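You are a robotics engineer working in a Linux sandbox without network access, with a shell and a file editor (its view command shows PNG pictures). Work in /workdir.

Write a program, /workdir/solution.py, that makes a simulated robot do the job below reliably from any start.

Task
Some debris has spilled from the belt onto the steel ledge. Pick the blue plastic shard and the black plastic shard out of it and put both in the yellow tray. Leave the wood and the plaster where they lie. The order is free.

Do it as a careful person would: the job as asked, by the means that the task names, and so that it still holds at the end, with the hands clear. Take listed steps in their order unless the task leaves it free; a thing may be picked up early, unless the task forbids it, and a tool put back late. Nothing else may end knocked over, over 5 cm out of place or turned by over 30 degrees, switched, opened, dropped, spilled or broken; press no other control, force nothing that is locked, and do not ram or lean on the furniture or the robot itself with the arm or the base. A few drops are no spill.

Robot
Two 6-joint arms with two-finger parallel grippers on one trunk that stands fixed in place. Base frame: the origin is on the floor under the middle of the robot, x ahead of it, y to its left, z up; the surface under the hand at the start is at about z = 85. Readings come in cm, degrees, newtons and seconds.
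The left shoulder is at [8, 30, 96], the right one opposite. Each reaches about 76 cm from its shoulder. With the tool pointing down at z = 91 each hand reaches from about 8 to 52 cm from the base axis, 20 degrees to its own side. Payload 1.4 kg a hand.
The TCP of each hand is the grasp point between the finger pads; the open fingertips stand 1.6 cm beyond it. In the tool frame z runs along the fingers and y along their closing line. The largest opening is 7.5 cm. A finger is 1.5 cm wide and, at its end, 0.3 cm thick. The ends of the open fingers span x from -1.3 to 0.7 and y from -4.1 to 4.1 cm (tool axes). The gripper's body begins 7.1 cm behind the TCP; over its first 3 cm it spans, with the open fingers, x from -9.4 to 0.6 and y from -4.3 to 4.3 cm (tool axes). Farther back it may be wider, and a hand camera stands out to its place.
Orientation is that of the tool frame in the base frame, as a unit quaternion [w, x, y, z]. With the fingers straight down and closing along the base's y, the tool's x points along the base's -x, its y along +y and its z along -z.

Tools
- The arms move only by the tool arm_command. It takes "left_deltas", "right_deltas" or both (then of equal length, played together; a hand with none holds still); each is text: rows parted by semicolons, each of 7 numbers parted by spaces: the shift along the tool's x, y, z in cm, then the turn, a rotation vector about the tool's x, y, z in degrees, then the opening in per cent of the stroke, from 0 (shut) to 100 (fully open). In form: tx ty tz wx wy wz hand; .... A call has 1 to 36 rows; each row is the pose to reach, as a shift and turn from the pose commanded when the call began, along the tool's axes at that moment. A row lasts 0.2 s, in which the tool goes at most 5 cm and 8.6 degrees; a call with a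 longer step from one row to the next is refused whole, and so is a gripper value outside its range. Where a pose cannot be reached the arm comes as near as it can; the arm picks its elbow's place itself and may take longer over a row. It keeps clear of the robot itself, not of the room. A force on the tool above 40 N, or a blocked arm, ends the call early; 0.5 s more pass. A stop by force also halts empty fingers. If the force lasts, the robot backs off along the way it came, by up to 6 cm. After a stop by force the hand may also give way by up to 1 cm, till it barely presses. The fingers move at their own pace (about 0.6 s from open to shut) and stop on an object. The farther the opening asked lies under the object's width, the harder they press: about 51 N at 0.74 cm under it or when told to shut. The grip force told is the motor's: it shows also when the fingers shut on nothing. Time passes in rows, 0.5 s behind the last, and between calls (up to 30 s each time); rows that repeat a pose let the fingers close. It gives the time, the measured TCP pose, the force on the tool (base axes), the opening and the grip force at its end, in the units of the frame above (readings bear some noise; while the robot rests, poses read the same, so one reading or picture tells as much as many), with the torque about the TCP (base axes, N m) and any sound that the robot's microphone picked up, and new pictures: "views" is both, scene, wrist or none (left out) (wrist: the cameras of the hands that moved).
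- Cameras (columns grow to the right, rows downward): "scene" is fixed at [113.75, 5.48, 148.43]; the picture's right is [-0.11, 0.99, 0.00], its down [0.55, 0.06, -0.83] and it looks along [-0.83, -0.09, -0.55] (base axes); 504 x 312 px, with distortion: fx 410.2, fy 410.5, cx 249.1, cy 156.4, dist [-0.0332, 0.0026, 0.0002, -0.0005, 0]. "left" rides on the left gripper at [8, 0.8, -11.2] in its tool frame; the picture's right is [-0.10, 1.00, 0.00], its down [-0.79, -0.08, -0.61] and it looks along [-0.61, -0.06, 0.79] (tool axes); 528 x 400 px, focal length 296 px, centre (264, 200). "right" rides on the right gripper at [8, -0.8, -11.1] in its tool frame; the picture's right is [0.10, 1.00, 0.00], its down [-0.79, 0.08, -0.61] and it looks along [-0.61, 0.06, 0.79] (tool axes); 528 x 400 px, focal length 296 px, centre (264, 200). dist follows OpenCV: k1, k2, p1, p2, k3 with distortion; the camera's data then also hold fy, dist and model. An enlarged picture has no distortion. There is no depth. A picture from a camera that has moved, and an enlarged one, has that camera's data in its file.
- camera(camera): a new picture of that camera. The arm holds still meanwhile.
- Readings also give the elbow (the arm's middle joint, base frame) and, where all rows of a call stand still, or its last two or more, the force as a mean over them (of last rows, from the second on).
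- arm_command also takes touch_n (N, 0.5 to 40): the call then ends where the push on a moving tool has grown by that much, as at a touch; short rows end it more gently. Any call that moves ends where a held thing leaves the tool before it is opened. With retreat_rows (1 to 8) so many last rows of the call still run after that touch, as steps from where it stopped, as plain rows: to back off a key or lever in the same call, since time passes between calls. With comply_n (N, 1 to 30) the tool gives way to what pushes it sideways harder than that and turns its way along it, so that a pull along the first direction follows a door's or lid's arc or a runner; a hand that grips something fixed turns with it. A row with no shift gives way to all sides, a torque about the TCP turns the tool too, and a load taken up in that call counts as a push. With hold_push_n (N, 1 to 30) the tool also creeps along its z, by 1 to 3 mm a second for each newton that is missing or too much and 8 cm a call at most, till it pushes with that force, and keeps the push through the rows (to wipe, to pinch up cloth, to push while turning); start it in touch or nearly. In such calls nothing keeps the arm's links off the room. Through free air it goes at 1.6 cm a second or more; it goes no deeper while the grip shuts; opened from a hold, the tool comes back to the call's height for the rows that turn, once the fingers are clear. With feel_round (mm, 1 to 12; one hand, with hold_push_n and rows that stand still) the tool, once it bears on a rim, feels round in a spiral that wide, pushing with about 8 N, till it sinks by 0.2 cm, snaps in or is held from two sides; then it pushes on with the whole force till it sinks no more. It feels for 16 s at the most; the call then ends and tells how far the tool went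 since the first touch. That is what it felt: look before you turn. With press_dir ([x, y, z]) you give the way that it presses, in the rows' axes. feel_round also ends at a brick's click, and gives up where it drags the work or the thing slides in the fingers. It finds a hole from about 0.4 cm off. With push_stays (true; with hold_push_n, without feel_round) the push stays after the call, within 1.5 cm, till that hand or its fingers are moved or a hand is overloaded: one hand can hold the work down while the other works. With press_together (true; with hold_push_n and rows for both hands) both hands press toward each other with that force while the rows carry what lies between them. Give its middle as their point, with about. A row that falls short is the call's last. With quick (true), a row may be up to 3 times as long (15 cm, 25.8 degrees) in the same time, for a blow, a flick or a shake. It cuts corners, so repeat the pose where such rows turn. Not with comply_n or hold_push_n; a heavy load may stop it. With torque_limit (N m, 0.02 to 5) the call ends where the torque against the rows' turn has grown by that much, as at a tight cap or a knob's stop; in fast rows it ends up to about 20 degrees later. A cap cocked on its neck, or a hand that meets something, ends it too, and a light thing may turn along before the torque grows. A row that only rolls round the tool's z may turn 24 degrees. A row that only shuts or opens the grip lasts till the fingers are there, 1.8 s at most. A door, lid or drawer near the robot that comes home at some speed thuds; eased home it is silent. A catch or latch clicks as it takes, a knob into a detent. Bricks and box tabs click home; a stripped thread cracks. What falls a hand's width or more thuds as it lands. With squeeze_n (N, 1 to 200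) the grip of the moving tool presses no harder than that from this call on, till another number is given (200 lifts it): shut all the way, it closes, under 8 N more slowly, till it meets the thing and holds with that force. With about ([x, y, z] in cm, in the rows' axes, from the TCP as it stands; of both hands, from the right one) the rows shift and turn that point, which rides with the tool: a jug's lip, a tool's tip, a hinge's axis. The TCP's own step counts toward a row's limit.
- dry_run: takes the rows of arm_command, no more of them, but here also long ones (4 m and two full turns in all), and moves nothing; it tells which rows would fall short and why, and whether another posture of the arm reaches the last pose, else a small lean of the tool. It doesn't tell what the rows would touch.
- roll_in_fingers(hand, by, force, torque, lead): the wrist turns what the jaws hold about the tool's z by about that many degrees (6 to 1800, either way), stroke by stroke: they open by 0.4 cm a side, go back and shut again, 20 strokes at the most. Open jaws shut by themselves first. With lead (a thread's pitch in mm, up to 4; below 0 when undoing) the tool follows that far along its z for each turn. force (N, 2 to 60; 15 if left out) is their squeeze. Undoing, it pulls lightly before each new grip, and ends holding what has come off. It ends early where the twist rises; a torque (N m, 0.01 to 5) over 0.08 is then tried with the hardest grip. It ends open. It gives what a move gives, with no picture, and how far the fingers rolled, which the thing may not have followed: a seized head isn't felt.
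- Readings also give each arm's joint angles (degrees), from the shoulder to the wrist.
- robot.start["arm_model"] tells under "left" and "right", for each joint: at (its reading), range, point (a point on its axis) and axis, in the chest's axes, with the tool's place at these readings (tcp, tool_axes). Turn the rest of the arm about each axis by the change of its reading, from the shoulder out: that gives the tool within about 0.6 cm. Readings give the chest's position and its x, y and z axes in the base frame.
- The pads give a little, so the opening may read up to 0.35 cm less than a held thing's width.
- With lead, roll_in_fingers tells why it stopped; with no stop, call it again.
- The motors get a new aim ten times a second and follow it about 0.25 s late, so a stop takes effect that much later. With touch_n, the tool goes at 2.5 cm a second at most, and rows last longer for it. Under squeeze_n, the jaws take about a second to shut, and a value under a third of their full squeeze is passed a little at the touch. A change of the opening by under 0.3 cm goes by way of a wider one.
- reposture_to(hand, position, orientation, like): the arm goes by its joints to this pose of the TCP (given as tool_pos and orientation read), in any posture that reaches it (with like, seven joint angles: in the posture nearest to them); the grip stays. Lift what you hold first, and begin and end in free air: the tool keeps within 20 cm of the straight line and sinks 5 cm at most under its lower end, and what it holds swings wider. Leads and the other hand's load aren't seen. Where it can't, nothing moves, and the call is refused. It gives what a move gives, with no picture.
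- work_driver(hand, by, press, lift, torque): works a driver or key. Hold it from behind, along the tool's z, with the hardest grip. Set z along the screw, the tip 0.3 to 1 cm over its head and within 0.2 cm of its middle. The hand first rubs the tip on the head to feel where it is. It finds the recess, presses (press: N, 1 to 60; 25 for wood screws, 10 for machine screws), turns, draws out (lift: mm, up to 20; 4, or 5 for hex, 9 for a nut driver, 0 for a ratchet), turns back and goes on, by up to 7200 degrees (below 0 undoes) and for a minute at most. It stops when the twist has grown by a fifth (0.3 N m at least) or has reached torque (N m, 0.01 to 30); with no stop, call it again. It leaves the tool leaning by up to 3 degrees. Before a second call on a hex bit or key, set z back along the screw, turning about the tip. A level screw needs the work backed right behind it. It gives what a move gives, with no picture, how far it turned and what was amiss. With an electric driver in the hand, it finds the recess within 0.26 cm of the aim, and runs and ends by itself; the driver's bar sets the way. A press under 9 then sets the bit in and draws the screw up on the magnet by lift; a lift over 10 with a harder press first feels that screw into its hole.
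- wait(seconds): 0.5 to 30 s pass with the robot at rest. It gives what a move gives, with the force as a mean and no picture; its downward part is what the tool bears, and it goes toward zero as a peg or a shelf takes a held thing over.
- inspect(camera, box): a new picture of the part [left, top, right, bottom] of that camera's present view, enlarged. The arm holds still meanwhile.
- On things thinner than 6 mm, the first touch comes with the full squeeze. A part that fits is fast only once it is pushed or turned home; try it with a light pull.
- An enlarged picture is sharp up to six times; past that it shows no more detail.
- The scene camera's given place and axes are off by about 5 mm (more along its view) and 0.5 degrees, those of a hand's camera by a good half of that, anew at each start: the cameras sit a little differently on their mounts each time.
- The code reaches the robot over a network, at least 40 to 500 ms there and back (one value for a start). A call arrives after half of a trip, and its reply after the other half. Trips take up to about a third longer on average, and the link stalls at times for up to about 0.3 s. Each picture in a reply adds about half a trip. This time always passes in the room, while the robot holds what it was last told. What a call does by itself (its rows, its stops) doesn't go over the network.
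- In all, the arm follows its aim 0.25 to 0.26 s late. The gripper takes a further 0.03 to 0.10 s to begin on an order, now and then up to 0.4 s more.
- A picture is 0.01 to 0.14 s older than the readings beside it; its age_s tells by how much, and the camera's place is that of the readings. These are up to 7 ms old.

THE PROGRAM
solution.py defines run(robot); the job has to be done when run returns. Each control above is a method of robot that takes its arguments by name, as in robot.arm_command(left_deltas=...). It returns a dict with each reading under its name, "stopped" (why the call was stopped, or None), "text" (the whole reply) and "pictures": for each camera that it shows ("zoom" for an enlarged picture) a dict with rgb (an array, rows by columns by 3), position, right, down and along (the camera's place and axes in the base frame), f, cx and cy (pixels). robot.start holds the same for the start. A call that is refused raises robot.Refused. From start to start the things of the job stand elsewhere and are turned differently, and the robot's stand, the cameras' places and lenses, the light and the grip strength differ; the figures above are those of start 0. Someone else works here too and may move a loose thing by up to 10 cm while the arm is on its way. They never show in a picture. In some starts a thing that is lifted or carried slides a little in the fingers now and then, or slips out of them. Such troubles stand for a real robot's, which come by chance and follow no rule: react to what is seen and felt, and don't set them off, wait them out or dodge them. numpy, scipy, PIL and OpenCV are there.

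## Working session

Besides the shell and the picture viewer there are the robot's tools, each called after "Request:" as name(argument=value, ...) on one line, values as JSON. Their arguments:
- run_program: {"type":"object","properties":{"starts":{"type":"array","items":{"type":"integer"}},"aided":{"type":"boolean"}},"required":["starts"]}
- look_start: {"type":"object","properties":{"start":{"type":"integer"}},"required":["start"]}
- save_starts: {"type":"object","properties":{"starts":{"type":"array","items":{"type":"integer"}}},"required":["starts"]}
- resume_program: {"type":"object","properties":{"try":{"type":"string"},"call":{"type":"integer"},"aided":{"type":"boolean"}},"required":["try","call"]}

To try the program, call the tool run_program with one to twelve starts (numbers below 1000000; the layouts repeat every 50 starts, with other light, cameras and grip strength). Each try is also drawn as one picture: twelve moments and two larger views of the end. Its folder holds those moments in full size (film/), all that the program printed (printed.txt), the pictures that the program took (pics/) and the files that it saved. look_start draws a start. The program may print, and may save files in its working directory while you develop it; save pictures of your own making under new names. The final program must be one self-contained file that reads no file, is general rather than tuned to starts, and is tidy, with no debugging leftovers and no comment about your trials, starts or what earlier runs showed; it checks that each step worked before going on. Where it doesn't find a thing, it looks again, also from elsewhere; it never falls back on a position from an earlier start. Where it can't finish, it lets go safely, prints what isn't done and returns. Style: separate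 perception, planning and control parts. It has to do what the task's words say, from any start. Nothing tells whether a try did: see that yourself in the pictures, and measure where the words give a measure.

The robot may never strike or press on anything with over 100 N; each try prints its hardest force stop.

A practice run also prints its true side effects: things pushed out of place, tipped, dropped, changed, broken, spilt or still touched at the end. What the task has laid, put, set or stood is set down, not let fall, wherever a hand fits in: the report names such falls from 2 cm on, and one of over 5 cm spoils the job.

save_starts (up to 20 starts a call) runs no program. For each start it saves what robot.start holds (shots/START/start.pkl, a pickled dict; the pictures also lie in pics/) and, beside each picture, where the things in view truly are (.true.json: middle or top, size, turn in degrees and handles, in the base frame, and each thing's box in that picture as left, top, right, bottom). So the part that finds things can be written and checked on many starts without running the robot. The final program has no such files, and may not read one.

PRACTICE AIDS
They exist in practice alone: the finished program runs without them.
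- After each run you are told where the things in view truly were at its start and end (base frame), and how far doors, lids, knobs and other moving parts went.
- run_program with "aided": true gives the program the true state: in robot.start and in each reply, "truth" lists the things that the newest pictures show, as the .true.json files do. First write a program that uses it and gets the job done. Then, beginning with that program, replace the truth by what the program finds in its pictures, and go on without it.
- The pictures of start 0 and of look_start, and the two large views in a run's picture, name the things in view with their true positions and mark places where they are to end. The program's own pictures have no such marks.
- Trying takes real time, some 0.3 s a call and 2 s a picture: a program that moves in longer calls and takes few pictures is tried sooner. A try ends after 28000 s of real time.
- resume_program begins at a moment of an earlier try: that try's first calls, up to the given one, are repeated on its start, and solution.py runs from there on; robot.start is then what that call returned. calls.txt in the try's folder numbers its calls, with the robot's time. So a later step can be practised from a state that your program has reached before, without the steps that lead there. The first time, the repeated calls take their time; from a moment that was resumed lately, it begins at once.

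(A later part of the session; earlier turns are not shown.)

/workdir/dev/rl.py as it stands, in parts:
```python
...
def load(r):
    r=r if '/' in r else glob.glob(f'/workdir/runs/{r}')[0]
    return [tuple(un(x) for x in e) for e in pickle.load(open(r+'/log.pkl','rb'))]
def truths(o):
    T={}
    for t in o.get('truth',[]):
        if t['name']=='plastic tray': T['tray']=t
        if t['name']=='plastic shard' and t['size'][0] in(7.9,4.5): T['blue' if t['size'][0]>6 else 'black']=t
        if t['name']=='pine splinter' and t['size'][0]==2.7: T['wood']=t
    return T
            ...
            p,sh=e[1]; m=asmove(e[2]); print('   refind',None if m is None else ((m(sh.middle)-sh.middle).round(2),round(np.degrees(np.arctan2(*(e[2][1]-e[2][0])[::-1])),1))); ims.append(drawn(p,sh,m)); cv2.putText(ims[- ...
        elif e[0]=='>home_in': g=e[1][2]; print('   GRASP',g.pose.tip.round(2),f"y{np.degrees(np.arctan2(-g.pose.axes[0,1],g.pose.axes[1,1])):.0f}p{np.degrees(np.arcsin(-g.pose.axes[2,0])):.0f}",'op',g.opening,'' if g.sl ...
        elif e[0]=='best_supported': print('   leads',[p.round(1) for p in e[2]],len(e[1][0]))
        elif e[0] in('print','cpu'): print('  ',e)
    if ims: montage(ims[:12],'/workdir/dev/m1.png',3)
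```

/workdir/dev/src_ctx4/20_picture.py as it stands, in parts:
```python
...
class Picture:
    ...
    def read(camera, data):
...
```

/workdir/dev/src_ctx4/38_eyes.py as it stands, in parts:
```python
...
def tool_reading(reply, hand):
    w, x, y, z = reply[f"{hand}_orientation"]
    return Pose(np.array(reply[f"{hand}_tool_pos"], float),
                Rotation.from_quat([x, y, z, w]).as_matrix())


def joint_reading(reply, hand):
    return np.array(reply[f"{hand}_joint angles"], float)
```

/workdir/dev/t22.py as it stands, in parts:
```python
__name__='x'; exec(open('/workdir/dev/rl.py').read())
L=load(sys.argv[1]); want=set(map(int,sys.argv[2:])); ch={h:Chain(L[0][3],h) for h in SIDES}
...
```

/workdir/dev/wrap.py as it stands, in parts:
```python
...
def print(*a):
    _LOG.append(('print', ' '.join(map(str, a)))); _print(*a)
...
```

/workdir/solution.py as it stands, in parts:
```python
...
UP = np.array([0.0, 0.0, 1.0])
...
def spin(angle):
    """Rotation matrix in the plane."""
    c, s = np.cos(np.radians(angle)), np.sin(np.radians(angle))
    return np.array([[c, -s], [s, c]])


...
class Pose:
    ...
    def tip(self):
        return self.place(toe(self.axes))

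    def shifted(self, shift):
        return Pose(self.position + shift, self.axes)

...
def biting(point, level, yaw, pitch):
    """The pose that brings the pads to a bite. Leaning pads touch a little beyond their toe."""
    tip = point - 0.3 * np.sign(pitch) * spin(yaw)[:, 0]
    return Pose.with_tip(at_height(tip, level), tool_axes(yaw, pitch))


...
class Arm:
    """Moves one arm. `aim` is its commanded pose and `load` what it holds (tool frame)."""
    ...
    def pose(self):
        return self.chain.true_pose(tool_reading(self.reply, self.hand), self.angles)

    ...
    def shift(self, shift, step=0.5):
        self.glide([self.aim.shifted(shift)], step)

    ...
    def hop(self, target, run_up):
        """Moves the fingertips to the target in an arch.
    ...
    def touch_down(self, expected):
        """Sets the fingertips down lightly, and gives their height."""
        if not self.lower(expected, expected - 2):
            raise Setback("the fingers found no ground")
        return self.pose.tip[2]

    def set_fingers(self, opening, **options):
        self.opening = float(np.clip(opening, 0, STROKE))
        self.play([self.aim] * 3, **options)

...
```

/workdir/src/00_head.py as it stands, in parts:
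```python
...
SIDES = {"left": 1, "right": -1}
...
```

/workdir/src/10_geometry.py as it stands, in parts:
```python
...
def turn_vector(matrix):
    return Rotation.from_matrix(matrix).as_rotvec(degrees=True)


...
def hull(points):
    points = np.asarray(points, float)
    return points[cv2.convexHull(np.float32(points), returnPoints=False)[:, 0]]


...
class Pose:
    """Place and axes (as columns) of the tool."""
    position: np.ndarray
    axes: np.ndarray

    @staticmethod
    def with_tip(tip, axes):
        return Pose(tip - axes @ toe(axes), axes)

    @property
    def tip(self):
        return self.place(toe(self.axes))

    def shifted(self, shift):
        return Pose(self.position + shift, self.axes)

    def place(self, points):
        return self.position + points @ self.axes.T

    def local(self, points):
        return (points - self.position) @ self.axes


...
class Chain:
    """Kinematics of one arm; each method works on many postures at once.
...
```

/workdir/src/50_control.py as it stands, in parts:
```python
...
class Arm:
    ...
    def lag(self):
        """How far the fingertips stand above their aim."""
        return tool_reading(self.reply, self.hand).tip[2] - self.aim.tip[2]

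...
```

```bash
cd /workdir; cat runs/022_start107/trials.txt | cut -c1-600; cat > dev/t23.py <<'E'
import json,sys,glob
for f in sorted(glob.glob(f'/workdir/runs/{sys.argv[1]}*/trials.txt')):
    print(f)
    for l in open(f):
        if l[0]=='#': print(l[:100].strip()); continue
        r=json.loads(l); s=r['steps'][-1]
        print(' '.join(f"{k}={r[k]}" for k in r if k not in('steps','sq','side','held','tilt','w','z','bw')),r['sq'][0],[x[0] for x in r['steps']],'d',s[1:], 'held' if r['held'] else 'LOST', r.get('tilt') or '')
E
python3 dev/t23.py 022_start51
```

```text
#home [48. 35.] 10.0 local [[2.37, 1.48], [2.35, 1.49], [2.24, 1.49], [-3.09, 1.53], [-3.13, 1.52], [-3.18, 1.51], [-3.23, 1.48], [-3.27, 1.43], [-3.29, 1.3], [-3.39, -1.17], [-3.37, -1.19], [-3.28, -1.21], [0.91, -1.82], [1.04, -1.8], [1.37, -1.63], [4.12, -0.25], [4.18, -0.22], [4.21, -0.17], [4.22, -0.11], [4.16, -0.03], [2.46, 1.42]]
#unreachable
/workdir/runs/022_start51/trials.txt
#home [50. 36.] 8.3 local [[-3.46, -1.2], [-3.45, -1.21], [-2.06, -1.41], [0.8, -1.83], [0.98, -1.83
pitch=0 press=0.7 off=0.2 skew=3 roll=2 lag=2.05 yaw=4 sgn=-1 wedge=4.0 pre=0.0 16 [3.23] d [0.0, 0.6, 3.0, 0] held 2
pitch=0 press=0.7 off=-0.8 skew=0 roll=-2 lag=1.65 yaw=49 sgn=-1 wedge=4.0 pre=0.0 4 [3.13, 3.16, 3.11] d [0.1, -0.4, 2.0, 0] held 1
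pitch=-8 press=0.0 off=-0.9 skew=-3 roll=-2 lag=1.13 yaw=48 sgn=-1 wedge=4.0 pre=0.0 4 [3.18, 3.18, 3.13] d [0.0, 0.0, 0.0, 0] held 1
pitch=-16 press=0.7 off=-0.6 skew=-4 roll=-2 lag=1.79 yaw=47 sgn=-1 wedge=4.0 pre=0.0 16 [3.15] d [0.0, -0.4, 1.0, 1] held 1
pitch=0 press=0.7 off=-0.2 skew=-4 roll=-2 lag=1.66 yaw=47 sgn=-1 wedge=4.0 pre=0.0 16 [3.21] d [0.0, -0.4, 0.0, 0] held 1
pitch=-8 press=0.0 off=-0.9 skew=-2 roll=2 lag=0.47 yaw=49 sgn=-1 wedge=4.0 pre=0.0 4 [3.13, 3.13, 3.1] d [0.2, 0.3, -1.0, 0] held 
pitch=-8 press=0.7 off=-0.9 skew=-3 roll=-2 lag=1.29 yaw=47 sgn=-1 wedge=4.0 pre=0.0 16 [3.11] d [-0.0, -0.4, 1.0, 0] held 1
pitch=-8 press=0.7 off=-1.2 skew=3 roll=-2 lag=2.03 yaw=54 sgn=-1 wedge=4.0 pre=0.0 4 [3.09, 3.09, 3.1] d [0.1, -0.4, 3.0, 0] held 
pitch=-16 press=0.7 off=-1.2 skew=-2 roll=-2 lag=1.46 yaw=52 sgn=-1 wedge=4.0 pre=0.0 4 [3.12, 3.04, 3.06] d [0.0, -0.2, 1.0, 0] held 1
pitch=-8 press=0.0 off=-0.6 skew=-2 roll=0 lag=1.21 yaw=53 sgn=-1 wedge=4.0 pre=0.0 4 [3.18, 3.18, 3.16] d [0.1, 0.1, 0.0, 1] held 1
pitch=-8 press=0.7 off=-0.6 skew=-2 roll=0 lag=1.42 yaw=53 sgn=-1 wedge=4.0 pre=0.0 16 [3.21] d [0.0, 0.0, 0.0, 0] held 
pitch=-16 press=0.0 off=-0.2 skew=-3 roll=0 lag=1.22 yaw=-2 sgn=-1 wedge=4.0 pre=0.0 16 [3.17] d [-0.0, -0.3, 0.0, 0] held 2
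pitch=-8 press=0.0 off=0.6 skew=3 roll=0 lag=1.28 yaw=4 sgn=-1 wedge=0.7 pre=0.0 4 [3.37, 3.37, 3.35] d [-0.1, -0.2, 3.0, 0] held 1
pitch=-16 press=0.7 off=-1.2 skew=4 roll=2 lag=1.32 yaw=9 sgn=-1 wedge=4.0 pre=0.0 16 [2.99] d [0.2, 0.5, 5.0, 0] held 2
pitch=-16 press=0.0 off=-0.4 skew=2 roll=-2 lag=0.57 yaw=12 sgn=-1 wedge=4.0 pre=0.0 4 [3.18, 3.18, 3.13] d [-0.1, -0.3, 3.0, 0] held 2
pitch=-16 press=0.7 off=-0.2 skew=-3 roll=0 lag=1.72 yaw=9 sgn=-1 wedge=4.0 pre=0.0 16 [3.16] d [0.0, 0.1, 0.0, 0] held 2
pitch=-16 press=0.7 off=-1.1 skew=4 roll=2 lag=1.79 yaw=16 sgn=-1 wedge=4.0 pre=0.0 16 [3.05] d [0.1, 0.8, 4.0, 0] held 3
pitch=-16 press=0.7 off=-0.1 skew=-1 roll=0 lag=1.87 yaw=15 sgn=-1 wedge=4.0 pre=0.0 16 [3.17] d [-0.1, -0.2, 1.0, 0] held 2
pitch=0 press=0.7 off=0.5 skew=0 roll=-2 lag=1.84 yaw=17 sgn=-1 wedge=3.4 pre=0.0 16 [3.33] d [-0.0, -0.7, 0.0, 0] held 1
pitch=0 press=0.0 off=0.2 skew=4 roll=2 lag=0.98 yaw=21 sgn=-1 wedge=4.0 pre=0.0 4 [3.26, 3.26, 3.23] d [0.1, 0.5, 6.0, 1] held 1
pitch=0 press=0.0 off=0.3 skew=3 roll=2 lag=0.46 yaw=27 sgn=-1 wedge=3.8 pre=0.0 16 [3.26] d [0.0, 0.3, 3.0, 0] held 
pitch=4 press=0.7 off=0.2 skew=-3 roll=2 lag=1.89 yaw=-80 sgn=-1 wedge=4.0 pre=0.0 4 [3.31, 3.31, 3.07] d [1.3, -0.2, 2.0, 2] held 1
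pitch=0 press=0.7 off=0.1 skew=-2 roll=2 lag=1.69 yaw=-77 sgn=-1 wedge=4.0 pre=0.0 16 [3.32] d [0.2, -0.1, 5.0, 1] held 
pitch=-8 press=0.7 off=0.1 skew=-3 roll=0 lag=1.99 yaw=-73 sgn=-1 wedge=4.0 pre=0.0 4 [4.18, 3.39, 3.31] d [-0.1, -0.2, -2.0, 0] held 
pitch=-16 press=0.0 off=0.6 skew=-1 roll=-2 lag=0.92 yaw=-75 sgn=-1 wedge=2.9 pre=0.0 4 [3.4, 3.4, 3.35] d [-0.3, -1.0, -3.0, 9] held 9
pitch=0 press=0.0 off=-0.2 skew=0 roll=0 lag=0.55 yaw=-77 sgn=-1 wedge=4.0 pre=0.0 16 [3.28] d [-0.1, -0.4, 0.0, 9] held 9
pitch=0 press=0.7 off=0.4 skew=-4 roll=2 lag=1.16 yaw=-81 sgn=-1 wedge=4.0 pre=0.0 16 [3.38] d [-0.1, 0.2, 1.0, 9] held 9
pitch=-16 press=0.7 off=0.2 skew=1 roll=2 lag=1.68 yaw=-75 sgn=-1 wedge=4.0 pre=0.0 4 [3.41, 3.41, 3.37] d [0.0, 0.0, 2.0, 9] held 9
pitch=0 press=0.0 off=-0.8 skew=-1 roll=2 lag=1.02 yaw=-76 sgn=-1 wedge=4.0 pre=0.0 16 [3.16] d [0.0, 0.1, -1.0, 9] held 9
pitch=-8 press=0.7 off=-1.5 skew=0 roll=2 lag=0.81 yaw=-73 sgn=-1 wedge=4.0 pre=0.0 16 [3.12] d [0.1, -0.1, 3.0, 9] held 9
pitch=-8 press=0.0 off=0.3 skew=1 roll=0 lag=0.46 yaw=19 sgn=-1 wedge=4.0 pre=0.0 4 [3.33, 3.33, 3.3] d [0.0, -0.2, 2.0, 0] held 1
pitch=-8 press=0.7 off=-0.9 skew=2 roll=-2 lag=2.08 yaw=-48 sgn=-1 wedge=4.0 pre=0.0 4 [3.12, 3.12, 3.08] d [0.1, -0.8, 6.0, 0] held 2
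pitch=-8 press=0.0 off=-0.5 skew=0 roll=0 lag=0.33 yaw=-44 sgn=-1 wedge=4.0 pre=0.0 4 [3.27, 3.27, 3.2] d [-0.0, -0.3, 1.0, 1] held 1
pitch=0 press=0.7 off=-0.2 skew=2 roll=2 lag=1.47 yaw=-36 sgn=-1 wedge=4.0 pre=0.0 16 [3.24] d [0.1, 0.4, 2.0, 0] held 1
pitch=-16 press=0.0 off=-1.0 skew=1 roll=-2 lag=0.48 yaw=-33 sgn=-1 wedge=4.0 pre=0.0 16 [3.07] d [0.0, -0.4, 3.0, 0] held 2
pitch=-16 press=0.0 off=-1.5 skew=3 roll=0 lag=1.45 yaw=-28 sgn=-1 wedge=4.0 pre=0.0 4 [3.05, 3.05, 3.0] d [0.1, -0.1, 2.0, 0] held 2
pitch=-16 press=0.0 off=-0.9 skew=-2 roll=-2 lag=0.57 yaw=-28 sgn=-1 wedge=4.0 pre=0.0 16 [3.14] d [-0.0, -0.4, 2.0, 0] held 2
pitch=-8 press=0.0 off=0.1 skew=-4 roll=2 lag=1.91 yaw=-28 sgn=-1 wedge=4.0 pre=0.0 16 [0.01] d [-0.1, -0.3, 0.0, 0] LOST 
pitch=-8 press=0.7 off=0.2 skew=4 roll=-2 lag=2.65 yaw=-20 sgn=-1 wedge=4.0 pre=0.0 16 [0.0] d [0.0, 0.0, 0.0, 0] LOST 
pitch=-8 press=0.0 off=-0.4 skew=-1 roll=0 lag=1.6 yaw=-25 sgn=-1 wedge=4.0 pre=0.0 4 [0.01] d [0.1, 0.1, -2.0, 0] LOST 
pitch=-8 press=0.0 off=0.6 skew=4 roll=-2 lag=1.5 yaw=-22 sgn=-1 wedge=0.0 pre=0.0 16 [0.02] d [-0.2, 0.6, -1.0, 0] LOST 
pitch=-16 press=0.0 off=-0.1 skew=-2 roll=0 lag=1.3 yaw=-29 sgn=-1 wedge=4.0 pre=0.0 4 [0.01] d [-0.1, -0.6, 0.0, 0] LOST 
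pitch=-8 press=0.0 off=-1.2 skew=1 roll=-2 lag=1.84 yaw=-26 sgn=-1 wedge=4.0 pre=0.0 4 [0.0] d [0.0, 0.0, 0.0, 0] LOST 
pitch=-16 press=0.0 off=-1.2 skew=-1 roll=0 lag=1.46 yaw=-28 sgn=-1 wedge=4.0 pre=0.0 16 [0.0] d [0.0, 0.0, 0.0, 0] LOST 
pitch=-8 press=0.7 off=0.7 skew=-4 roll=-2 lag=2.41 yaw=-31 sgn=-1 wedge=2.8 pre=0.0 16 [0.0] d [0.0, 0.1, -1.0, 1] LOST 
pitch=-16 press=0.7 off=0.3 skew=4 roll=-2 lag=2.07 yaw=-24 sgn=-1 wedge=3.7 pre=0.0 4 [0.0] d [-0.1, 0.0, -1.0, 0] LOST 
pitch=-8 press=0.0 off=-1.0 skew=1 roll=0 lag=1.87 yaw=-28 sgn=-1 wedge=4.0 pre=0.0 16 [0.0] d [0.0, 0.0, 0.0, 0] LOST 
pitch=0 press=0.7 off=0.5 skew=1 roll=2 lag=2.23 yaw=-28 sgn=-1 wedge=3.3 pre=0.0 4 [0.01] d [0.0, -0.7, -1.0, 0] LOST 
pitch=-8 press=0.7 off=0.5 skew=0 roll=2 lag=1.75 yaw=-30 sgn=-1 wedge=3.4 pre=0.0 4 [0.0] d [-0.3, -1.2, -2.0, 0] LOST 
pitch=-16 press=0.7 off=-0.2 skew=4 roll=0 lag=2.19 yaw=-28 sgn=-1 wedge=4.0 pre=0.0 16 [0.01] d [0.1, 0.1, -1.0, 0] LOST 
pitch=-8 press=0.7 off=0.5 skew=4 roll=0 lag=2.17 yaw=-30 sgn=-1 wedge=2.0 pre=0.0 16 [0.0] d [0.0, -0.4, -1.0, 0] LOST 
pitch=-16 press=0.7 off=-1.2 skew=-1 roll=0 lag=2.11 yaw=-36 sgn=-1 wedge=4.0 pre=0.0 16 [0.0] d [0.0, 0.0, 0.0, 0] LOST 
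pitch=-8 press=0.0 off=0.4 skew=-2 roll=-2 lag=1.81 yaw=-37 sgn=-1 wedge=4.0 pre=0.0 16 [0.0] d [0.1, 0.4, -3.0, 0] LOST 
pitch=-16 press=0.0 off=-0.3 skew=1 roll=0 lag=1.56 yaw=-37 sgn=-1 wedge=4.0 pre=0.0 16 [0.06] d [0.0, 0.0, 0.0, 0] LOST 
pitch=-16 press=0.0 off=-0.4 skew=2 roll=-2 lag=1.87 yaw=-36 sgn=-1 wedge=4.0 pre=0.0 16 [0.01] d [-0.1, 0.1, -1.0, 0] LOST 
pitch=-16 press=0.7 off=-0.6 skew=-4 roll=0 lag=2.13 yaw=-45 sgn=-1 wedge=4.0 pre=0.0 16 [0.0] d [0.0, 0.0, 0.0, 0] LOST 
pitch=-16 press=0.7 off=-1.3 skew=-4 roll=0 lag=2.61 yaw=-45 sgn=-1 wedge=4.0 pre=0.0 16 [0.0] d [0.0, 0.0, 0.0, 0] LOST 
pitch=-8 press=0.0 off=0.2 skew=3 roll=-2 lag=1.8 yaw=-38 sgn=-1 wedge=4.0 pre=0.0 16 [0.0] d [0.0, 0.1, -3.0, 0] LOST 
pitch=-16 press=0.7 off=-0.8 skew=3 roll=-2 lag=2.4 yaw=-41 sgn=-1 wedge=4.0 pre=0.0 4 [0.0] d [0.0, 0.0, 0.0, 0] LOST 
pitch=-16 press=0.0 off=-1.4 skew=0 roll=0 lag=1.47 yaw=-44 sgn=-1 wedge=4.0 pre=0.0 4 [0.0] d [0.1, 0.1, 0.0, 0] LOST 
```

```bash
cd /workdir && cat > dev/exp_shot2.py <<'E'

def run(robot):
    L = __import__('pickle').load(open('/workdir/runs/018_start107/log.pkl', 'rb'))
    class P:
        start = {**L[0][3], **robot.start}; Refused = robot.Refused
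        arm_command = robot.arm_command
    arm = Arm(P, 'left'); arm.aim = arm.aim.shifted(-0.5 * UP); arm.opening = 5.0
    arm.chain.error = np.array([-0.1, -0.5, 1.8, 0, 0.1, 0])
    def blue():
        for t in arm.reply.get('truth', []):
            if t['name'] == 'plastic shard' and t['size'][0] == 7.9: return np.array(t['centre']), t['yaw']
    c0, y0 = blue(); mid = c0[:2] + spin(y0) @ [-0.4, 0]; delta = arm.pose.tip[:2] + 0.3 * spin(30)[:, 0] - mid
    print('now', arm.pose.tip.round(2), 'offset', (delta @ spin(y0)).round(2), y0)
    across = (delta @ spin(y0))[1]
    for pitch, off, skew, press in TRIALS:
        c, y = blue(); mid = c[:2] + spin(y) @ [-0.4, 0]
        if np.linalg.norm(c - c0) > 2: break
        target = biting(mid + spin(y) @ [off, across], 84.9, y + skew, pitch)
        arm.opening = 5.0; arm.set_fingers(5.0, squeeze_n=16)
        arm.hop(target.shifted(0.8 * UP), np.zeros(3)); arm.touch_down(84.9)
        if press: arm.shift(-press * UP)
        p = arm.pose; ws = []
        for sq in (4, 16):
            arm.set_fingers(0, squeeze_n=sq); ws.append(arm.width)
        b = blue()
        print(pitch, off, skew, press, 'true pitch', np.degrees(np.arcsin(-p.axes[2, 0])).round(1), 'miss', ((p.tip - target.tip)[:2] @ spin(y)).round(1), ws, ((b[0] - c)[:2] @ spin(y)).round(1), b[1] - y)
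E
cat src/0*.py src/1*.py src/2*.py src/3*.py src/4*.py src/5*.py dev/exp_shot2.py > solution.py
echo "TRIALS=[(0,0,0,.7),(0,-.5,-3,.7),(0,0,3,0),(8,1.2,0,.7),(8,1.2,-3,.7),(8,1.0,3,.7),(16,1.2,0,.7),(16,1.0,0,0),(4,0,0,0),(4,0,0,.7),(8,0,0,0),(8,0,-3,0),(8,0,3,0),(8,0,0,.7)]" >> solution.py
```

```text
(no output)
```

Request:
resume_program(try="018_start107", call=75, aided=true)

```text
start 107: the program ran to its end; ended at 241 s after 29 calls; force stops 0; side effects: none; picture: runs/023_start107/film.png
truly, at the start (base frame, cm): plastic shard middle [53.1, 31.5, 85.1], turned 31.0 degrees; plastic tray middle [44.2, 4.8, 88.7], turned 91.0 degrees; plastic shard middle [38.4, -17.9, 85.4], turned -85.0 degrees; chipboard chip middle [40.0, -25.8, 85.4], turned -90.0 degrees; plywood chip middle [54.0, -28.9, 85.6], turned -90.0 degrees; pine stick middle [39.0, 41.0, 85.4], turned -50.0 degrees; small plasterboard piece middle [54.0, 44.0, 85.4], turned -90.0 degrees; weathered splinter middle [72.0, -34.3, 86.5], turned -117.0 degrees; pine splinter middle [55.1, 32.3, 85.5], turned 24.0 degrees; chipboard piece middle [74.7, -33.3, 85.6], turned -66.0 degrees; weathered offcut middle [73.9, -16.8, 85.7], turned -136.0 degrees; weathered offcut middle [76.5, -44.5, 85.7], turned -154.0 degrees; pine block middle [76.7, -45.3, 88.6], turned -114.0 degrees; plaster lump middle [75.1, -10.0, 86.9], turned -149.0 degrees; pine splinter middle [69.9, 50.7, 85.2], turned -90.0 degrees; pine stick middle [82.0, -34.5, 88.5], turned -132.0 degrees
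truly, at the end (base frame, cm): plastic shard middle [50.7, 28.3, 85.1], turned 62.0 degrees; plastic tray middle [44.2, 4.8, 88.7], turned 91.0 degrees; plastic shard middle [42.1, -4.4, 85.8], turned 39.0 degrees; pine splinter middle [58.0, 32.5, 85.2], turned 11.0 degrees; small plasterboard piece middle [54.0, 44.0, 85.4], turned -90.0 degrees; pine stick middle [39.0, 41.0, 85.4], turned -50.0 degrees; pine splinter middle [71.2, 33.8, 85.2], turned -66.0 degrees; pine splinter middle [70.8, 20.0, 85.3], turned -34.0 degrees; pine splinter middle [75.4, 38.0, 85.2], turned -38.0 degrees; pine splinter middle [69.9, 50.7, 85.2], turned -90.0 degrees; chipboard chip middle [40.0, -25.8, 85.4], turned -90.0 degrees; pine splinter middle [76.1, 47.7, 85.3], turned -95.0 degrees; weathered splinter middle [82.2, 34.2, 85.3], turned -42.0 degrees; chipboard chip middle [80.5, 43.7, 85.3], turned -62.0 degrees; plastic trim piece middle [83.2, 28.8, 86.8], turned -30.0 degrees; plastic trim piece middle [82.5, 37.1, 85.2], turned -76.0 degrees
now [52.11 31.03 85.01] offset [-0.42  0.26] 32.0
0 0 0 0.7 true pitch 0.5 miss [-0.1 -0.2] [3.36, 3.32] [-0.  -0.2] 0.0
0 -0.5 -3 0.7 true pitch 0.4 miss [0.1 0.2] [3.32, 3.29] [-0.1  0.3] 1.0
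0 0 3 0 true pitch -0.5 miss [-0.6  0.1] [3.26, 3.27] [0. 0.] 0.0
8 1.2 0 0.7 true pitch 7.9 miss [0.1 0.2] [0.0, 0.0] [-3.7 -1.3] 29.0
```

```bash
cd /workdir && cat > dev/t24.py <<'E'
# all logged grips: pitch relation to the taper, and outcome
__name__='x'; exec(open('/workdir/dev/rl.py').read())
def slopes(poly,tip,yaw):
    local=(poly-tip[:2])@spin(yaw); st=np.array([-.45,0,.45]); a,b=local,np.roll(local,-1,0)
    sh=(st[:,None]-a[:,0])/(b[:,0]-a[:,0]+1e-9); cr=a[:,1]+sh*(b[:,1]-a[:,1]); ok=(sh>=0)&(sh<=1)
    w=np.where(ok,cr,-9).max(1)-np.where(ok,cr,9).min(1); return np.degrees(np.arctan((w[2]-w[0])/.9/2))
rows=[]
for r in sorted(glob.glob('/workdir/runs/01[0-8]*')):
    try: L=[e for e in pickle.load(open(r+'/log.pkl','rb'))]
    except Exception: continue
    cur=None
    for e in L:
        if e[0]=='>home_in':
            sh,g=e[1][1],e[1][2]
            if g.get('slide') is not None: cur=None; continue
            A=g['pose']['axes']; P=Pose(g['pose']['position'],A); yaw=np.degrees(np.arctan2(-A[0,1],A[1,1])); p=np.degrees(np.arcsin(-A[2,0]))
            what='wood' if sh['wood'] is not None else sh['kind']['colour']
            pt=P.tip[:2]+.3*np.sign(round(p))*spin(yaw)[:,0]
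            cur=dict(run=r[-12:],what=what,p=round(p),wedge=round(slopes(hull(sh['wood']) if what=='wood' else sh['outline'],pt,yaw)),w=[],T=None,d=0); rows.append(cur)
        elif e[0]=='>play': h=e[1][0]
        elif e[0]=='call' and cur is not None:
            T=truths(e[3]).get(cur['what'])
            if 'grip' in e[1].split('<')[:2]:
                cur['w'].append(e[3][h+'_width'])
                if T and cur['T']: cur['d']=round(np.linalg.norm(np.subtract(T['centre'],cur['T']['centre'])),1)
            elif not cur['w'] and T: cur['T']=T
for what in('blue','wood'):
    print(what)
    for c in sorted([c for c in rows if c['what']==what and c['w']],key=lambda c:np.sign(c['wedge'])*c['p']): print(f"  rel{np.sign(c['wedge'])*c['p']:+d} p{c['p']} wedge{c['wedge']} w{c['w'][-1]} d{c['d']} {c['run']}",end=';')
    print()
E
python3 dev/t24.py; cat dev/t22.py
```

```text
blue
  rel-40 p40 wedge-5 w0.02 d4.2 /013_start16;  rel-16 p16 wedge-4 w3.17 d0.2 /014_start12;  rel-10 p-10 wedge4 w3.41 d0.3 /018_start54;  rel-8 p8 wedge-4 w3.22 d0.1 s/014_start5;  rel-8 p8 wedge-4 w3.33 d0.0 /018_start53;  rel-8 p8 wedge-4 w3.3 d0.2 /018_start64;  rel+0 p0 wedge-4 w3.25 d0.1 /013_start10;  rel+0 p0 wedge-4 w3.17 d1.0 s/013_start8;  rel+0 p0 wedge-4 w3.32 d0.5 s/014_start0;  rel+0 p0 wedge-1 w3.27 d0.2 /014_start15;  rel+0 p0 wedge0 w3.37 d0.2 /014_start16;  rel+0 p0 wedge-4 w3.18 d0.2 /014_start18;  rel+0 p0 wedge-4 w3.09 d0.5 018_start106;  rel+0 p0 wedge-4 w3.26 d0.4 018_start113;  rel+0 p0 wedge-4 w3.26 d0.1 /018_start51;  rel+0 p0 wedge4 w3.26 d0.9 /018_start53;  rel+0 p0 wedge-1 w3.35 d0.4 /018_start59;  rel+0 p0 wedge4 w3.3 d0.2 /018_start61;  rel+0 p0 wedge-4 w3.16 d0.1 /018_start62;  rel+0 p0 wedge-4 w3.28 d0.1 /018_start69;  rel+8 p8 wedge4 w0.02 d14.5 018_start107;  rel+8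 p8 wedge4 w0.0 d7.7 /018_start52;  rel+10 p-10 wedge-4 w2.99 d1.3 /014_start18;  rel+16 p16 wedge5 w2.97 d0.2 /018_start52;  rel+16 p16 wedge4 w2.89 d0.4 /018_start52;  rel+16 p16 wedge4 w1.88 d5.4 /018_start52;  rel+40 p40 wedge3 w0.0 d4.4 /013_start16;
wood
  rel-40 p40 wedge-85 w0.01 d13.8 /013_start15;  rel-35 p35 wedge-85 w0.0 d2.7 /013_start16;  rel-30 p30 wedge-20 w1.31 d0.1 /013_start10;  rel-30 p30 wedge-15 w1.37 d0.1 s/013_start8;  rel-18 p-18 wedge17 w1.38 d0.4 /014_start18;  rel-16 p16 wedge-16 w1.27 d0.1 s/014_start0;  rel-16 p16 wedge-27 w1.37 d0.1 /014_start12;  rel-16 p16 wedge-27 w0.07 d6.2 /015_start12;  rel-10 p-10 wedge4 w1.4 d0.1 /018_start62;  rel-10 p-10 wedge1 w1.4 d0.2 /018_start69;  rel-8 p8 wedge-11 w1.37 d0.3 /014_start15;  rel-8 p8 wedge-29 w1.36 d0.7 s/014_start5;  rel-8 p8 wedge-4 w1.37 d0.1 /018_start52;  rel-8 p8 wedge-5 w1.38 d0.5 /018_start59;  rel+0 p0 wedge-4 w1.36 d0.6 /014_start16;  rel+0 p0 wedge5 w1.4 d0.2 018_start106;  rel+0 p0 wedge6 w1.41 d0.0 /018_start51;  rel+0 p0 wedge4 w1.38 d0.2 /018_start53;  rel+0 p0 wedge2 w1.4 d0.1 /018_start54;  rel+0 p0 wedge-5 w1.37 d0.1 /018_start61;  rel+8 p8 wedge1 w1.42 d0.1 018_start113;  rel+8 p8 wedge4 w1.37 d0.1 /018_start64;  rel+16 p16 wedge7 w1.38 d0.2 018_start107;
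__name__='x'; exec(open('/workdir/dev/rl.py').read())
L=load(sys.argv[1]); want=set(map(int,sys.argv[2:])); ch={h:Chain(L[0][3],h) for h in SIDES}
print(ch['left'].low,ch['left'].high)
for e in L:
    if e[0]=='>play': h,aim,err=e[1]
    if e[0]=='call' and e[4] in want and 'left_width' in e[3]:
        o=e[3]; c=ch[h]; q,room=c.inverse([aim])
        print(e[4],'read',joint_reading(o,h)[c.live],'aim',q[0].round(1),room.round(1),'F',o[h+'_force'],'T',o[h+'_torque'],'elbow',o[h+'_elbow'])
        if o['stopped']: print('    ',[l for l in o['text'].split('\n') if not l.startswith(('left_','right_','chest','clock'))][:4])
```

```bash
cd /workdir && cat > dev/t25.py <<'E'
# lag of the wrist joint over all logs
__name__='x'; exec(open('/workdir/dev/rl.py').read())
rows=[]
for r in sorted(glob.glob('/workdir/runs/01[0-8]*')):
    try: L=pickle.load(open(r+'/log.pkl','rb'))
    except Exception: continue
    ch={h:Chain(L[0][3],h) for h in SIDES}
    for e in L:
        if e[0]=='>play': h,aim=e[1][0],Pose(e[1][1]['position'],e[1][1]['axes'])
        elif e[0]=='call' and e[4] and 'left_width' in e[3]:
            o=e[3]; q=joint_reading(o,h)[ch[h].live]; R=tool_reading(o,h)
            rows.append((r[-12:],e[4],h,q,R.tip,turn_vector(R.axes@aim.axes.T),R.tip-aim.tip,o[h+'_force'],o[h+'_torque'],bool(o['stopped']),o[h+'_elbow']))
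pickle.dump(rows,open('/workdir/dev/lags.pkl','wb'))
import matplotlib; matplotlib.use('Agg'); import matplotlib.pyplot as plt
Q=np.array([r[3] for r in rows]); lag=np.array([np.linalg.norm(r[5]) for r in rows]); s=np.array([SIDES[r[2]] for r in rows])
fig,ax=plt.subplots(2,2,figsize=(13,10)); o=np.argsort(lag)
for a,(i,j) in zip(ax.ravel(),((2,3),(1,2),(4,3),(5,3))):
    a.scatter(Q[o,i],Q[o,j],c=lag[o].clip(0,5),s=10,cmap='jet'); a.set_xlabel(f'j{i+1}'); a.set_ylabel(f'j{j+1}')
plt.tight_layout(); plt.savefig('/workdir/dev/m1.png',dpi=80)
for r in rows:
    if np.linalg.norm(r[5])>3.2: print(r[0],r[1],r[2],r[3],r[4].round(1),r[5].round(1),r[7],r[9])
E
python3 dev/t25.py | cut -c1-200 | head -50
```

```text
Traceback (most recent call last):
  File "/workdir/dev/t25.py", line 14, in <module>
    import matplotlib; matplotlib.use('Agg'); import matplotlib.pyplot as plt
    ^^^^^^^^^^^^^^^^^
ModuleNotFoundError: No module named 'matplotlib'
```

```bash
cd /workdir && cat > dev/t26.py <<'E'
import pickle,numpy as np
np.set_printoptions(suppress=True,linewidth=220,legacy='1.25')
rows=pickle.load(open('/workdir/dev/lags.pkl','rb'))
print(len(rows))
last=None
for r in rows:
    q=r[3]; lag=np.linalg.norm(r[5])
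    if (lag>3.2 or q[2]<45 and q[3]>68) and (last is None or r[0]!=last[0] or np.abs(q-last[3]).max()>2.5):
        print(r[0],r[1],r[2][0],q,r[4].round(1),'rot',round(lag,1),'d',r[6].round(1),'F',np.round(r[7]),'T',r[8][1],'STOP' if r[9] else ''); last=r
E
python3 dev/t26.py | cut -c1-200 | head -90; python3 - <<'E'
import pickle
s=pickle.load(open('/workdir/shots/0/start.pkl','rb'))
m=s['arm_model']['left']
for k,v in m.items(): print(k,v)
E
```

```text
3522
/013_start10 44 l [ 1.9 51.5 37.2 68.5 90.4  0.7] [58.3 28.4 93.4] rot 0.5 d [0.  0.1 0.3] F [ 3. -0.  2.] T 0.02 
/013_start10 64 l [ 4.  53.5 28.  77.5 91.6  2.5] [57.  26.7 95.5] rot 0.7 d [ 0.  -0.2 -0.4] F [ 5. -0.  2.] T 0.04 
/013_start10 88 l [ -3.4  56.   38.9  82.9  90.5 109.4] [57.5 29.  89.1] rot 0.6 d [-0.1 -0.2  0.4] F [-9. -0. -2.] T 0.0 
/013_start10 90 l [ -4.   57.6  42.1  80.3  90.7 109.6] [57.1 29.5 86.2] rot 1.4 d [-0.3  0.1 -0.9] F [8. 0. 1.] T 0.09 
/013_start10 100 l [ -3.2  54.2  41.3  81.4  90.6 110.3] [57.5 28.8 89.5] rot 0.4 d [-0.1  0.1  0.4] F [-8. -0. -2.] T -0.05 
/013_start15 15 r [ 13.9  57.6  25.2  78.4  86.4 -18.7] [ 56.2 -18.   93.3] rot 0.6 d [-0.  -0.2  0.4] F [4. 1. 1.] T 0.12 
/013_start15 40 r [ 45.8  55.3  31.4  71.  112.1  37.4] [46.4  5.7 93.4] rot 0.8 d [ 0.1 -0.   0.4] F [-6. -8. -4.] T -0.03 
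/013_start15 70 l [-9.8 53.5 42.5 80.9 88.4 95.5] [56.1 33.7 89.7] rot 0.9 d [ 0.  -0.1  0.6] F [-8. -2. -1.] T -0.07 
/013_start16 15 r [11.6 48.8 41.3 72.6 96.6 11.4] [ 54.5 -21.2  93.4] rot 0.4 d [ 0.  -0.1  0.4] F [5. 1. 3.] T 0.08 
/013_start16 23 r [11.5 51.8 36.3 75.6 96.8 11.1] [ 54.7 -21.3  93.1] rot 0.6 d [ 0.  -0.2  0. ] F [3. 0. 1.] T -0.02 
/013_start16 48 r [12.6 63.2 25.6 70.2 95.5  6.6] [ 59.4 -19.2  88.7] rot 0.7 d [0.1 0.1 0.3] F [-2.  1.  1.] T -0.01 
/013_start16 72 r [39.  56.5 28.1 78.5 95.4  8.4] [45.9  1.  92.9] rot 0.4 d [ 0.2 -0.1 -0. ] F [4. 3. 2.] T 0.06 
/013_start16 83 r [  7.1  39.3  42.6  83.8  80.8 -35.2] [ 50.1 -24.4  99.8] rot 0.7 d [-0.1 -0.2  0.3] F [-9. -1. -4.] T -0.01 
/013_start16 124 l [ -5.5  69.3  17.   70.8  57.4 -56.3] [64.3 29.3 88.8] rot 0.9 d [-0.   0.4  1.8] F [ 3. -1. -1.] T 0.11 
/013_start16 189 r [ 28.2  39.6  44.2  73.  102.   26.2] [49.5 -8.5 99.5] rot 0.5 d [-0.1  0.   0.2] F [-5. -2. -3.] T 0.01 
/013_start16 229 r [  7.4  38.4  44.8  83.3  81.1 -35.4] [ 49.7 -24.4  99.4] rot 0.5 d [-0.1 -0.2  0.3] F [-9. -0. -5.] T -0.02 
/013_start18 42 l [27.3 39.4 44.9 70.8 99.  24.8] [50.1  8.1 99.5] rot 0.4 d [-0.   0.2  0.3] F [-10.   6.  -5.] T -0.03 
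/013_start18 49 r [26.9 50.  26.4 84.  98.2 24.8] [49.9 -8.3 98.8] rot 0.7 d [ 0.1  0.1 -0.8] F [9. 5. 3.] T 0.1 
/013_start18 75 r [ -3.1  50.7  32.4  68.8  74.  -30. ] [ 60.3 -30.4  97. ] rot 0.2 d [-0.3  0.2  0.3] F [-6.  1. -2.] T 0.04 
/013_start18 153 r [ -1.7  56.4  26.3  68.4  75.  -28.6] [ 62.1 -29.3  95.1] rot 0.4 d [-0.   0.2  0.3] F [-10.   0.  -4.] T -0.08 
/013_start18 167 r [26.9 50.3 23.3 83.6 98.1 24.6] [ 50.7  -7.9 100. ] rot 2.3 d [0.9 0.6 0.4] F [-7. -4. -4.] T -0.27 
/013_start18 193 r [ -3.2  50.9  32.3  69.   74.1 -30. ] [ 60.3 -30.5  96.8] rot 0.6 d [-0.4  0.1  0.2] F [-8.  1. -3.] T 0.05 
/013_start18 213 r [ -2.   56.3  26.7  68.3  75.3 -28.8] [ 62.1 -29.6  94.9] rot 0.7 d [-0.  -0.1  0.3] F [-10.   1.  -4.] T -0.06 
/013_start18 311 r [ -3.5  51.8  30.1  69.4  73.9 -30.4] [ 60.7 -30.8  97.2] rot 0.7 d [0.1 0.  0.4] F [-8.  1. -3.] T -0.07 
/013_start18 331 r [ -2.   56.7  25.6  68.4  74.8 -28.8] [ 62.3 -29.6  95.2] rot 1.0 d [ 0.2 -0.1  0.5] F [-10.   1.  -2.] T -0.05 
/013_start18 345 r [27.  48.3 27.  84.  98.  24.5] [49.6 -8.3 99.9] rot 0.7 d [-0.2  0.1  0.3] F [-5. -3. -3.] T -0.04 
/013_start18 419 r [ -3.4  52.7  28.3  70.4  73.7 -30.5] [ 60.8 -30.6  97.2] rot 0.6 d [0.1 0.1 0.4] F [-7.  2. -3.] T -0.05 
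/013_start18 439 r [ -1.9  56.6  26.6  68.1  75.4 -28.7] [ 62.1 -29.6  94.8] rot 1.0 d [ 0. -0.  0.] F [-10.   0.  -4.] T -0.09 
s/013_start8 31 r [27.7 45.1 40.6 84.  90.1  2. ] [45.3 -9.2 96.4] rot 0.5 d [ 0.1 -0.2  0.3] F [3. 1. 2.] T 0.1 
s/013_start8 33 r [27.5 54.  41.9 82.2 90.3  1.3] [45.6 -9.3 89.2] rot 0.3 d [-0.1  0.2  0.4] F [-10.  -5.  -2.] T -0.01 
s/013_start8 83 l [ 25.3  38.4  53.4  82.   91.9 -13.1] [44.  13.9 96. ] rot 54.5 d [-3.4  6.   0.4] F [-7.  2. -2.] T -0.02 
s/013_start8 84 l [ 33.6  45.3  42.8  83.1  92.3 -58.9] [47.4  8.1 95.8] rot 0.6 d [-0.1  0.2  0.2] F [-5.  3. -1.] T -0.03 
s/013_start8 86 l [ 32.9  55.4  39.9  83.1  91.8 -59.9] [48.   8.1 89.2] rot 0.6 d [-0.  -0.3  0.5] F [-7.  4. -1.] T -0.03 
s/013_start8 97 l [28.1 50.9 37.1 81.  90.9 -7.8] [47.8  8.7 93.5] rot 0.4 d [-0.1  0.2  0.2] F [-6.  4. -2.] T 0.1 
s/014_start0 36 r [32.4 53.6 27.2 74.5 89.1 -1.5] [50.3 -1.7 96.1] rot 0.3 d [-0.   0.   0.3] F [-9. -6. -4.] T -0.06 
s/014_start0 44 r [34.1 54.2 32.3 76.3 99.6 30.1] [48.5 -1.8 93. ] rot 0.4 d [ 0.1  0.  -0.1] F [6. 4. 3.] T 0.06 
s/014_start0 109 l [35.4 52.3 29.2 76.7 89.4  4.4] [47.3 -0.  96. ] rot 0.5 d [0.1 0.1 0.5] F [ 6. -3.  3.] T 0.04 
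/014_start12 18 r [ -7.6  60.7  30.7  70.7  74.  -43.7] [ 59.9 -35.5  88.5] rot 0.6 d [0.1 0.  0.4] F [-6.  1. -1.] T -0.04 
/014_start12 40 r [ 37.9  51.6  36.   75.2 101.2  34.1] [46.4  0.4 93.5] rot 0.5 d [-0.  -0.1  0.3] F [-6. -6. -2.] T 0.0 
/014_start12 60 l [ -3.3  54.1  54.8  58.7  47.1 -75.6] [58.9 24.2 85.5] rot 3.4 d [ 0.3 -1.4  2.1] F [-7. -2.  3.] T 0.08 
/014_start12 61 l [ -3.7  54.9  42.2  71.9  49.3 -75.8] [58.5 25.2 89.9] rot 0.8 d [-0.1 -0.4  0.5] F [-7. -2. -2.] T -0.03 
/014_start12 80 l [ 6.2 58.2 33.7 70.6 91.9  5.6] [57.8 24.5 89.1] rot 0.8 d [ 0.1 -0.1  0.5] F [-8.  0. -2.] T -0.08 
/014_start12 95 l [26.7 57.  35.3 69.4 90.3  0.7] [52.6  6.6 89.5] rot 0.6 d [0.1 0.1 0.5] F [-0.  2. -0.] T 0.02 
/014_start12 101 l [ 37.4  48.3  43.9  70.8 101.4  35.3] [46.2  0.2 92.7] rot 1.0 d [ 0.   0.2 -0.6] F [-1.  1. -1.] T 0.01 
/014_start15 15 r [ 14.   56.2  28.   76.9  86.3 -18.6] [ 56.1 -18.   93.3] rot 0.7 d [-0.2 -0.3  0.4] F [-6. -1. -0.] T 0.02 
/014_start15 41 r [ 45.7  55.1  31.8  70.8 112.2  37.3] [46.4  5.6 93.4] rot 0.8 d [ 0.1 -0.   0.5] F [-3. -4. -1.] T 0.02 
/014_start15 63 l [-21.9  44.1  78.3  55.7  60.8  83.1] [51.9 35.1 85.5] rot 3.2 d [ 1.2 -0.5  1.3] F [5. 1. 2.] T -0.02 
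/014_start15 81 l [-21.5  48.7  67.1  67.7  68.6  67.8] [50.2 36.7 85.3] rot 4.0 d [ 1.1 -1.3  1.9] F [5. 1. 5.] T 0.06 
/014_start16 15 r [11.4 49.5 40.1 74.1 96.4 11. ] [ 54.2 -21.4  93.3] rot 0.7 d [-0.3 -0.2  0.3] F [-7. -2. -2.] T 0.05 
/014_start16 31 r [11.8 37.  80.9 36.7 91.5 -2. ] [ 53.9 -20.6  85.6] rot 3.5 d [1.7 0.1 1. ] F [5. 0. 3.] T -0.08 
/014_start16 36 r [12.2 54.5 38.9 73.3 96.3 12.1] [ 54.5 -20.5  89.8] rot 0.8 d [-0.2  0.1  0.4] F [-8. -2. -1.] T -0.06 
/014_start16 38 r [11.2 57.9 37.  73.3 95.6 11.3] [ 55.  -21.1  87.9] rot 0.4 d [-0.  -0.2  0.1] F [-2. -1. -0.] T 0.04 
/014_start16 40 r [12.  56.3 40.7 70.6 95.7 12.5] [ 54.8 -20.4  87.5] rot 0.4 d [-0.  -0.1 -0.3] F [ 3. -0.  1.] T 0.0 
/014_start16 63 r [ 9.1 54.2 41.6 82.8 99.1 52.2] [ 51.4 -21.9  88.9] rot 0.2 d [-0.  0. -0.] F [2. 1. 1.] T -0.02 
/014_start16 64 r [30.9 46.7 38.4 81.9 93.1  2.2] [45.9 -7.1 96.1] rot 0.4 d [ 0.  -0.2 -0. ] F [-9. -6. -4.] T -0.07 
/014_start16 66 r [30.9 54.1 41.1 78.4 93.1  1.7] [46.3 -6.9 89.2] rot 0.5 d [0.1 0.  0.5] F [4. 3. 2.] T 0.04 
/014_start16 100 l [ 2.7 51.5 36.7 70.9 92.  -0.9] [57.4 28.3 93.5] rot 0.8 d [0.1 0.  0.3] F [-4.  1. -0.] T -0.03 
/014_start16 114 l [ 3.6 35.7 87.1 23.  92.9 -0.8] [57.4 27.8 85.3] rot 3.6 d [1.6 0.  1.1] F [ 8. -1.  3.] T -0.06 
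/014_start16 130 l [  4.5  35.8  85.1  29.9  87.3 -12. ] [55.6 26.2 85.2] rot 6.0 d [2.8 0.3 2. ] F [6. 1. 5.] T -0.12 
/014_start16 155 l [-1.9 53.7 43.  82.9 90.4 84.2] [54.2 27.3 89. ] rot 0.5 d [ 0.  -0.1  0.5] F [-6. -0. -1.] T -0.01 
/014_start16 168 l [31.1 45.3 41.4 85.2 90.8 -3. ] [43.7  7.8 96. ] rot 0.7 d [ 0.  -0.1  0.1] F [1. 1. 0.] T -0.05 
/014_start16 175 l [30.6 51.8 44.7 82.9 90.6 -3.5] [43.7  8.3 89.8] rot 0.7 d [-0.  -0.1  0.4] F [-7.  4. -2.] T -0.04 
/014_start18 15 r [ -2.8  51.5  30.7  69.3  74.3 -29.4] [ 60.6 -30.1  97.1] rot 0.4 d [-0.   0.1  0.3] F [3. 0. 2.] T 0.05 
/014_start18 51 r [-2.3 59.3 22.6 76.6 88.6 -2.5] [ 58.8 -31.9  93.2] rot 0.9 d [-0.3 -0.1 -0.3] F [ 6. -1.  0.] T 0.07 
/014_start18 123 l [  3.1  37.4  71.1  67.   53.1 -75.6] [49.4 20.6 90. ] rot 9.7 d [-1.1  3.7  1.7] F [-10.  -0.  -2.] T -0.06 
/014_start18 136 l [  2.3  46.1  69.1  64.2  46.9 -87.1] [51.3 19.5 85.1] rot 3.4 d [ 0.3 -1.4  1.9] F [-5. -2.  4.] T 0.01 
/014_start18 168 r [-3.5 70.4 13.8 84.3 99.6 37. ] [ 57.7 -33.2  87.2] rot 2.7 d [-0.4 -0.2 -1.8] F [ 1. -1. -2.] T 0.12 
/014_start18 170 r [ -3.2  63.4  30.3  71.5 100.   37.4] [ 59.1 -33.1  86.1] rot 1.8 d [-0.3 -0.2 -1.1] F [ 6.  0. -2.] T 0.08 
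/014_start18 172 r [-3.4 60.2 35.5 68.7 99.7 37.2] [ 58.9 -33.2  86.6] rot 0.9 d [ 0.  -0.4 -0.7] F [11. -2.  2.] T 0.05 
/014_start18 181 r [-3.1 61.3 26.8 75.4 99.9 37.3] [ 58.8 -33.   89.5] rot 0.4 d [ 0.2 -0.3  0.2] F [-10.   0.  -3.] T -0.06 
/014_start18 182 r [17.7 52.  30.3 74.1 97.9 28.8] [ 56.1 -14.1  96. ] rot 0.7 d [ 0.4 -0.1 -0.4] F [-2. -1. -2.] T -0.06 
/014_start18 184 r [17.9 65.  21.5 77.6 97.9 28.8] [ 56.3 -13.8  88.6] rot 0.6 d [ 0.2 -0.3 -0.5] F [-6. -2. -1.] T -0.08 
/014_start18 185 r [18.  61.6 33.8 69.  98.  28.9] [ 56.3 -13.7  86.2] rot 0.7 d [ 0.2 -0.2 -0.4] F [7. 1. 1.] T 0.08 
/014_start18 189 r [18.  68.1 15.3 81.6 97.9 28.9] [ 56.  -13.9  88.5] rot 1.4 d [-0.1 -0.4 -1.5] F [ 2.  0. -1.] T 0.08 
/014_start18 193 r [30.7 52.2 30.  74.8 90.2  0.4] [50.4 -3.6 95.9] rot 0.7 d [-0.1 -0.   0.1] F [-8. -4. -4.] T -0.1 
s/014_start5 31 r [39.5 44.6 41.4 84.3 87.6  2.3] [39.4 -1.2 96.4] rot 0.8 d [ 0.1 -0.2  0.2] F [-4. -4. -3.] T -0.05 
s/014_start5 38 r [39.4 52.2 43.8 81.6 87.6  1.9] [39.7 -1.2 89.8] rot 0.8 d [ 0.1 -0.1  0.2] F [-3. -2. -1.] T -0.05 
s/014_start5 43 l [-0.6 57.  27.  81.5 90.3 -3.4] [55.4 30.9 92.8] rot 0.8 d [-0.1  0.1 -0.1] F [ 9. -0.  1.] T 0.11 
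s/014_start5 46 l [ -1.   62.3  25.9  74.6  80.  -31.8] [59.2 30.4 89.2] rot 0.8 d [ 0.1 -0.1  0.5] F [5. 0. 1.] T 0.07 
s/014_start5 48 l [ -1.3  67.6  18.4  78.9  79.8 -31.9] [59.  30.6 87.7] rot 1.2 d [-0.9  0.2  0.9] F [ 5. -0. -1.] T 0.09 
s/014_start5 50 l [ -2.7  48.9  47.7  61.7  78.9 -32.5] [58.4 31.7 90.9] rot 5.9 d [1.1 0.4 4.1] F [-12.  -0.   6.] T 0.13 
s/014_start5 51 l [ -2.4  58.5  35.1  73.8  78.9 -32. ] [56.8 31.2 88.1] rot 2.5 d [0.5 0.4 1.3] F [-16.   0.  -3.] T -0.09 
s/014_start5 59 l [ -1.2  58.4  37.6  69.   79.2 -30.7] [57.9 30.3 87.2] rot 1.1 d [0.1 0.2 0.5] F [-13.   0.  -4.] T -0.09 
s/014_start5 69 l [ -0.2  46.1  67.5  44.   80.5 -29.8] [57.6 29.6 84.4] rot 8.0 d [3.5 0.9 2.6] F [1. 2. 4.] T -0.14 
s/014_start5 87 l [ -1.2  35.2  87.2  31.8  84.5 -17.6] [54.  30.8 84.3] rot 8.6 d [ 3.9 -0.5  2.6] F [ 7. -1.  4.] T -0.16 
s/014_start5 89 l [-0.4 46.9 44.6 81.2 91.1 -3.5] [50.4 30.9 93.4] rot 1.8 d [0.  0.2 0.7] F [-5.  1. -1.] T -0.03 
s/014_start5 115 l [ 1.6 56.9 36.3 79.3 99.3 37.6] [54.4 28.6 88.9] rot 0.9 d [0.4 0.1 0.1] F [6. 1. 2.] T 0.04 
/015_start12 18 r [ -7.6  60.7  30.7  70.7  74.  -43.7] [ 59.9 -35.5  88.5] rot 0.6 d [0.1 0.  0.4] F [-6.  1. -1.] T -0.04 
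/015_start12 40 r [ 37.9  51.6  36.   75.2 101.2  34.1] [46.4  0.4 93.5] rot 0.5 d [-0.  -0.1  0.3] F [-6. -6. -2.] T 0.0 
at [-0.15, 26.71, 0.0, 93.25, 59.9, 90.16, -0.32]
range [[-148.0, 173.0], [-88.0, 118.0], [0.0, 0.0], [2.0, 175.0], [-88.0, 88.0], [2.0, 178.0], [-118.0, 118.0]]
point [[6.0, 30.0, -4.09], [8.0, 30.0, 0.0], [8.0, 30.0, 0.0], [19.87, 30.03, 23.58], [44.09, 30.1, 16.55], [48.06, 30.11, 9.16], [44.12, 30.11, 5.62]]
axis [[0.0, 0.0, -1.0], [-0.0026, 1.0, 0.0], [0.0, 0.0, 0.0], [-0.0026, 1.0, 0.0], [-0.0026, 1.0, 0.0], [1.0, 0.0026, 0.0025], [-0.0025, -0.0028, 1.0]]
slides [False, False, False, False, False, False, False]
tcp [39.75, 30.16, -7.5]
tool_axes [[-1.0, 0.0029, -0.0024], [0.0029, 1.0, 0.0028], [0.0025, 0.0028, -1.0]]
```

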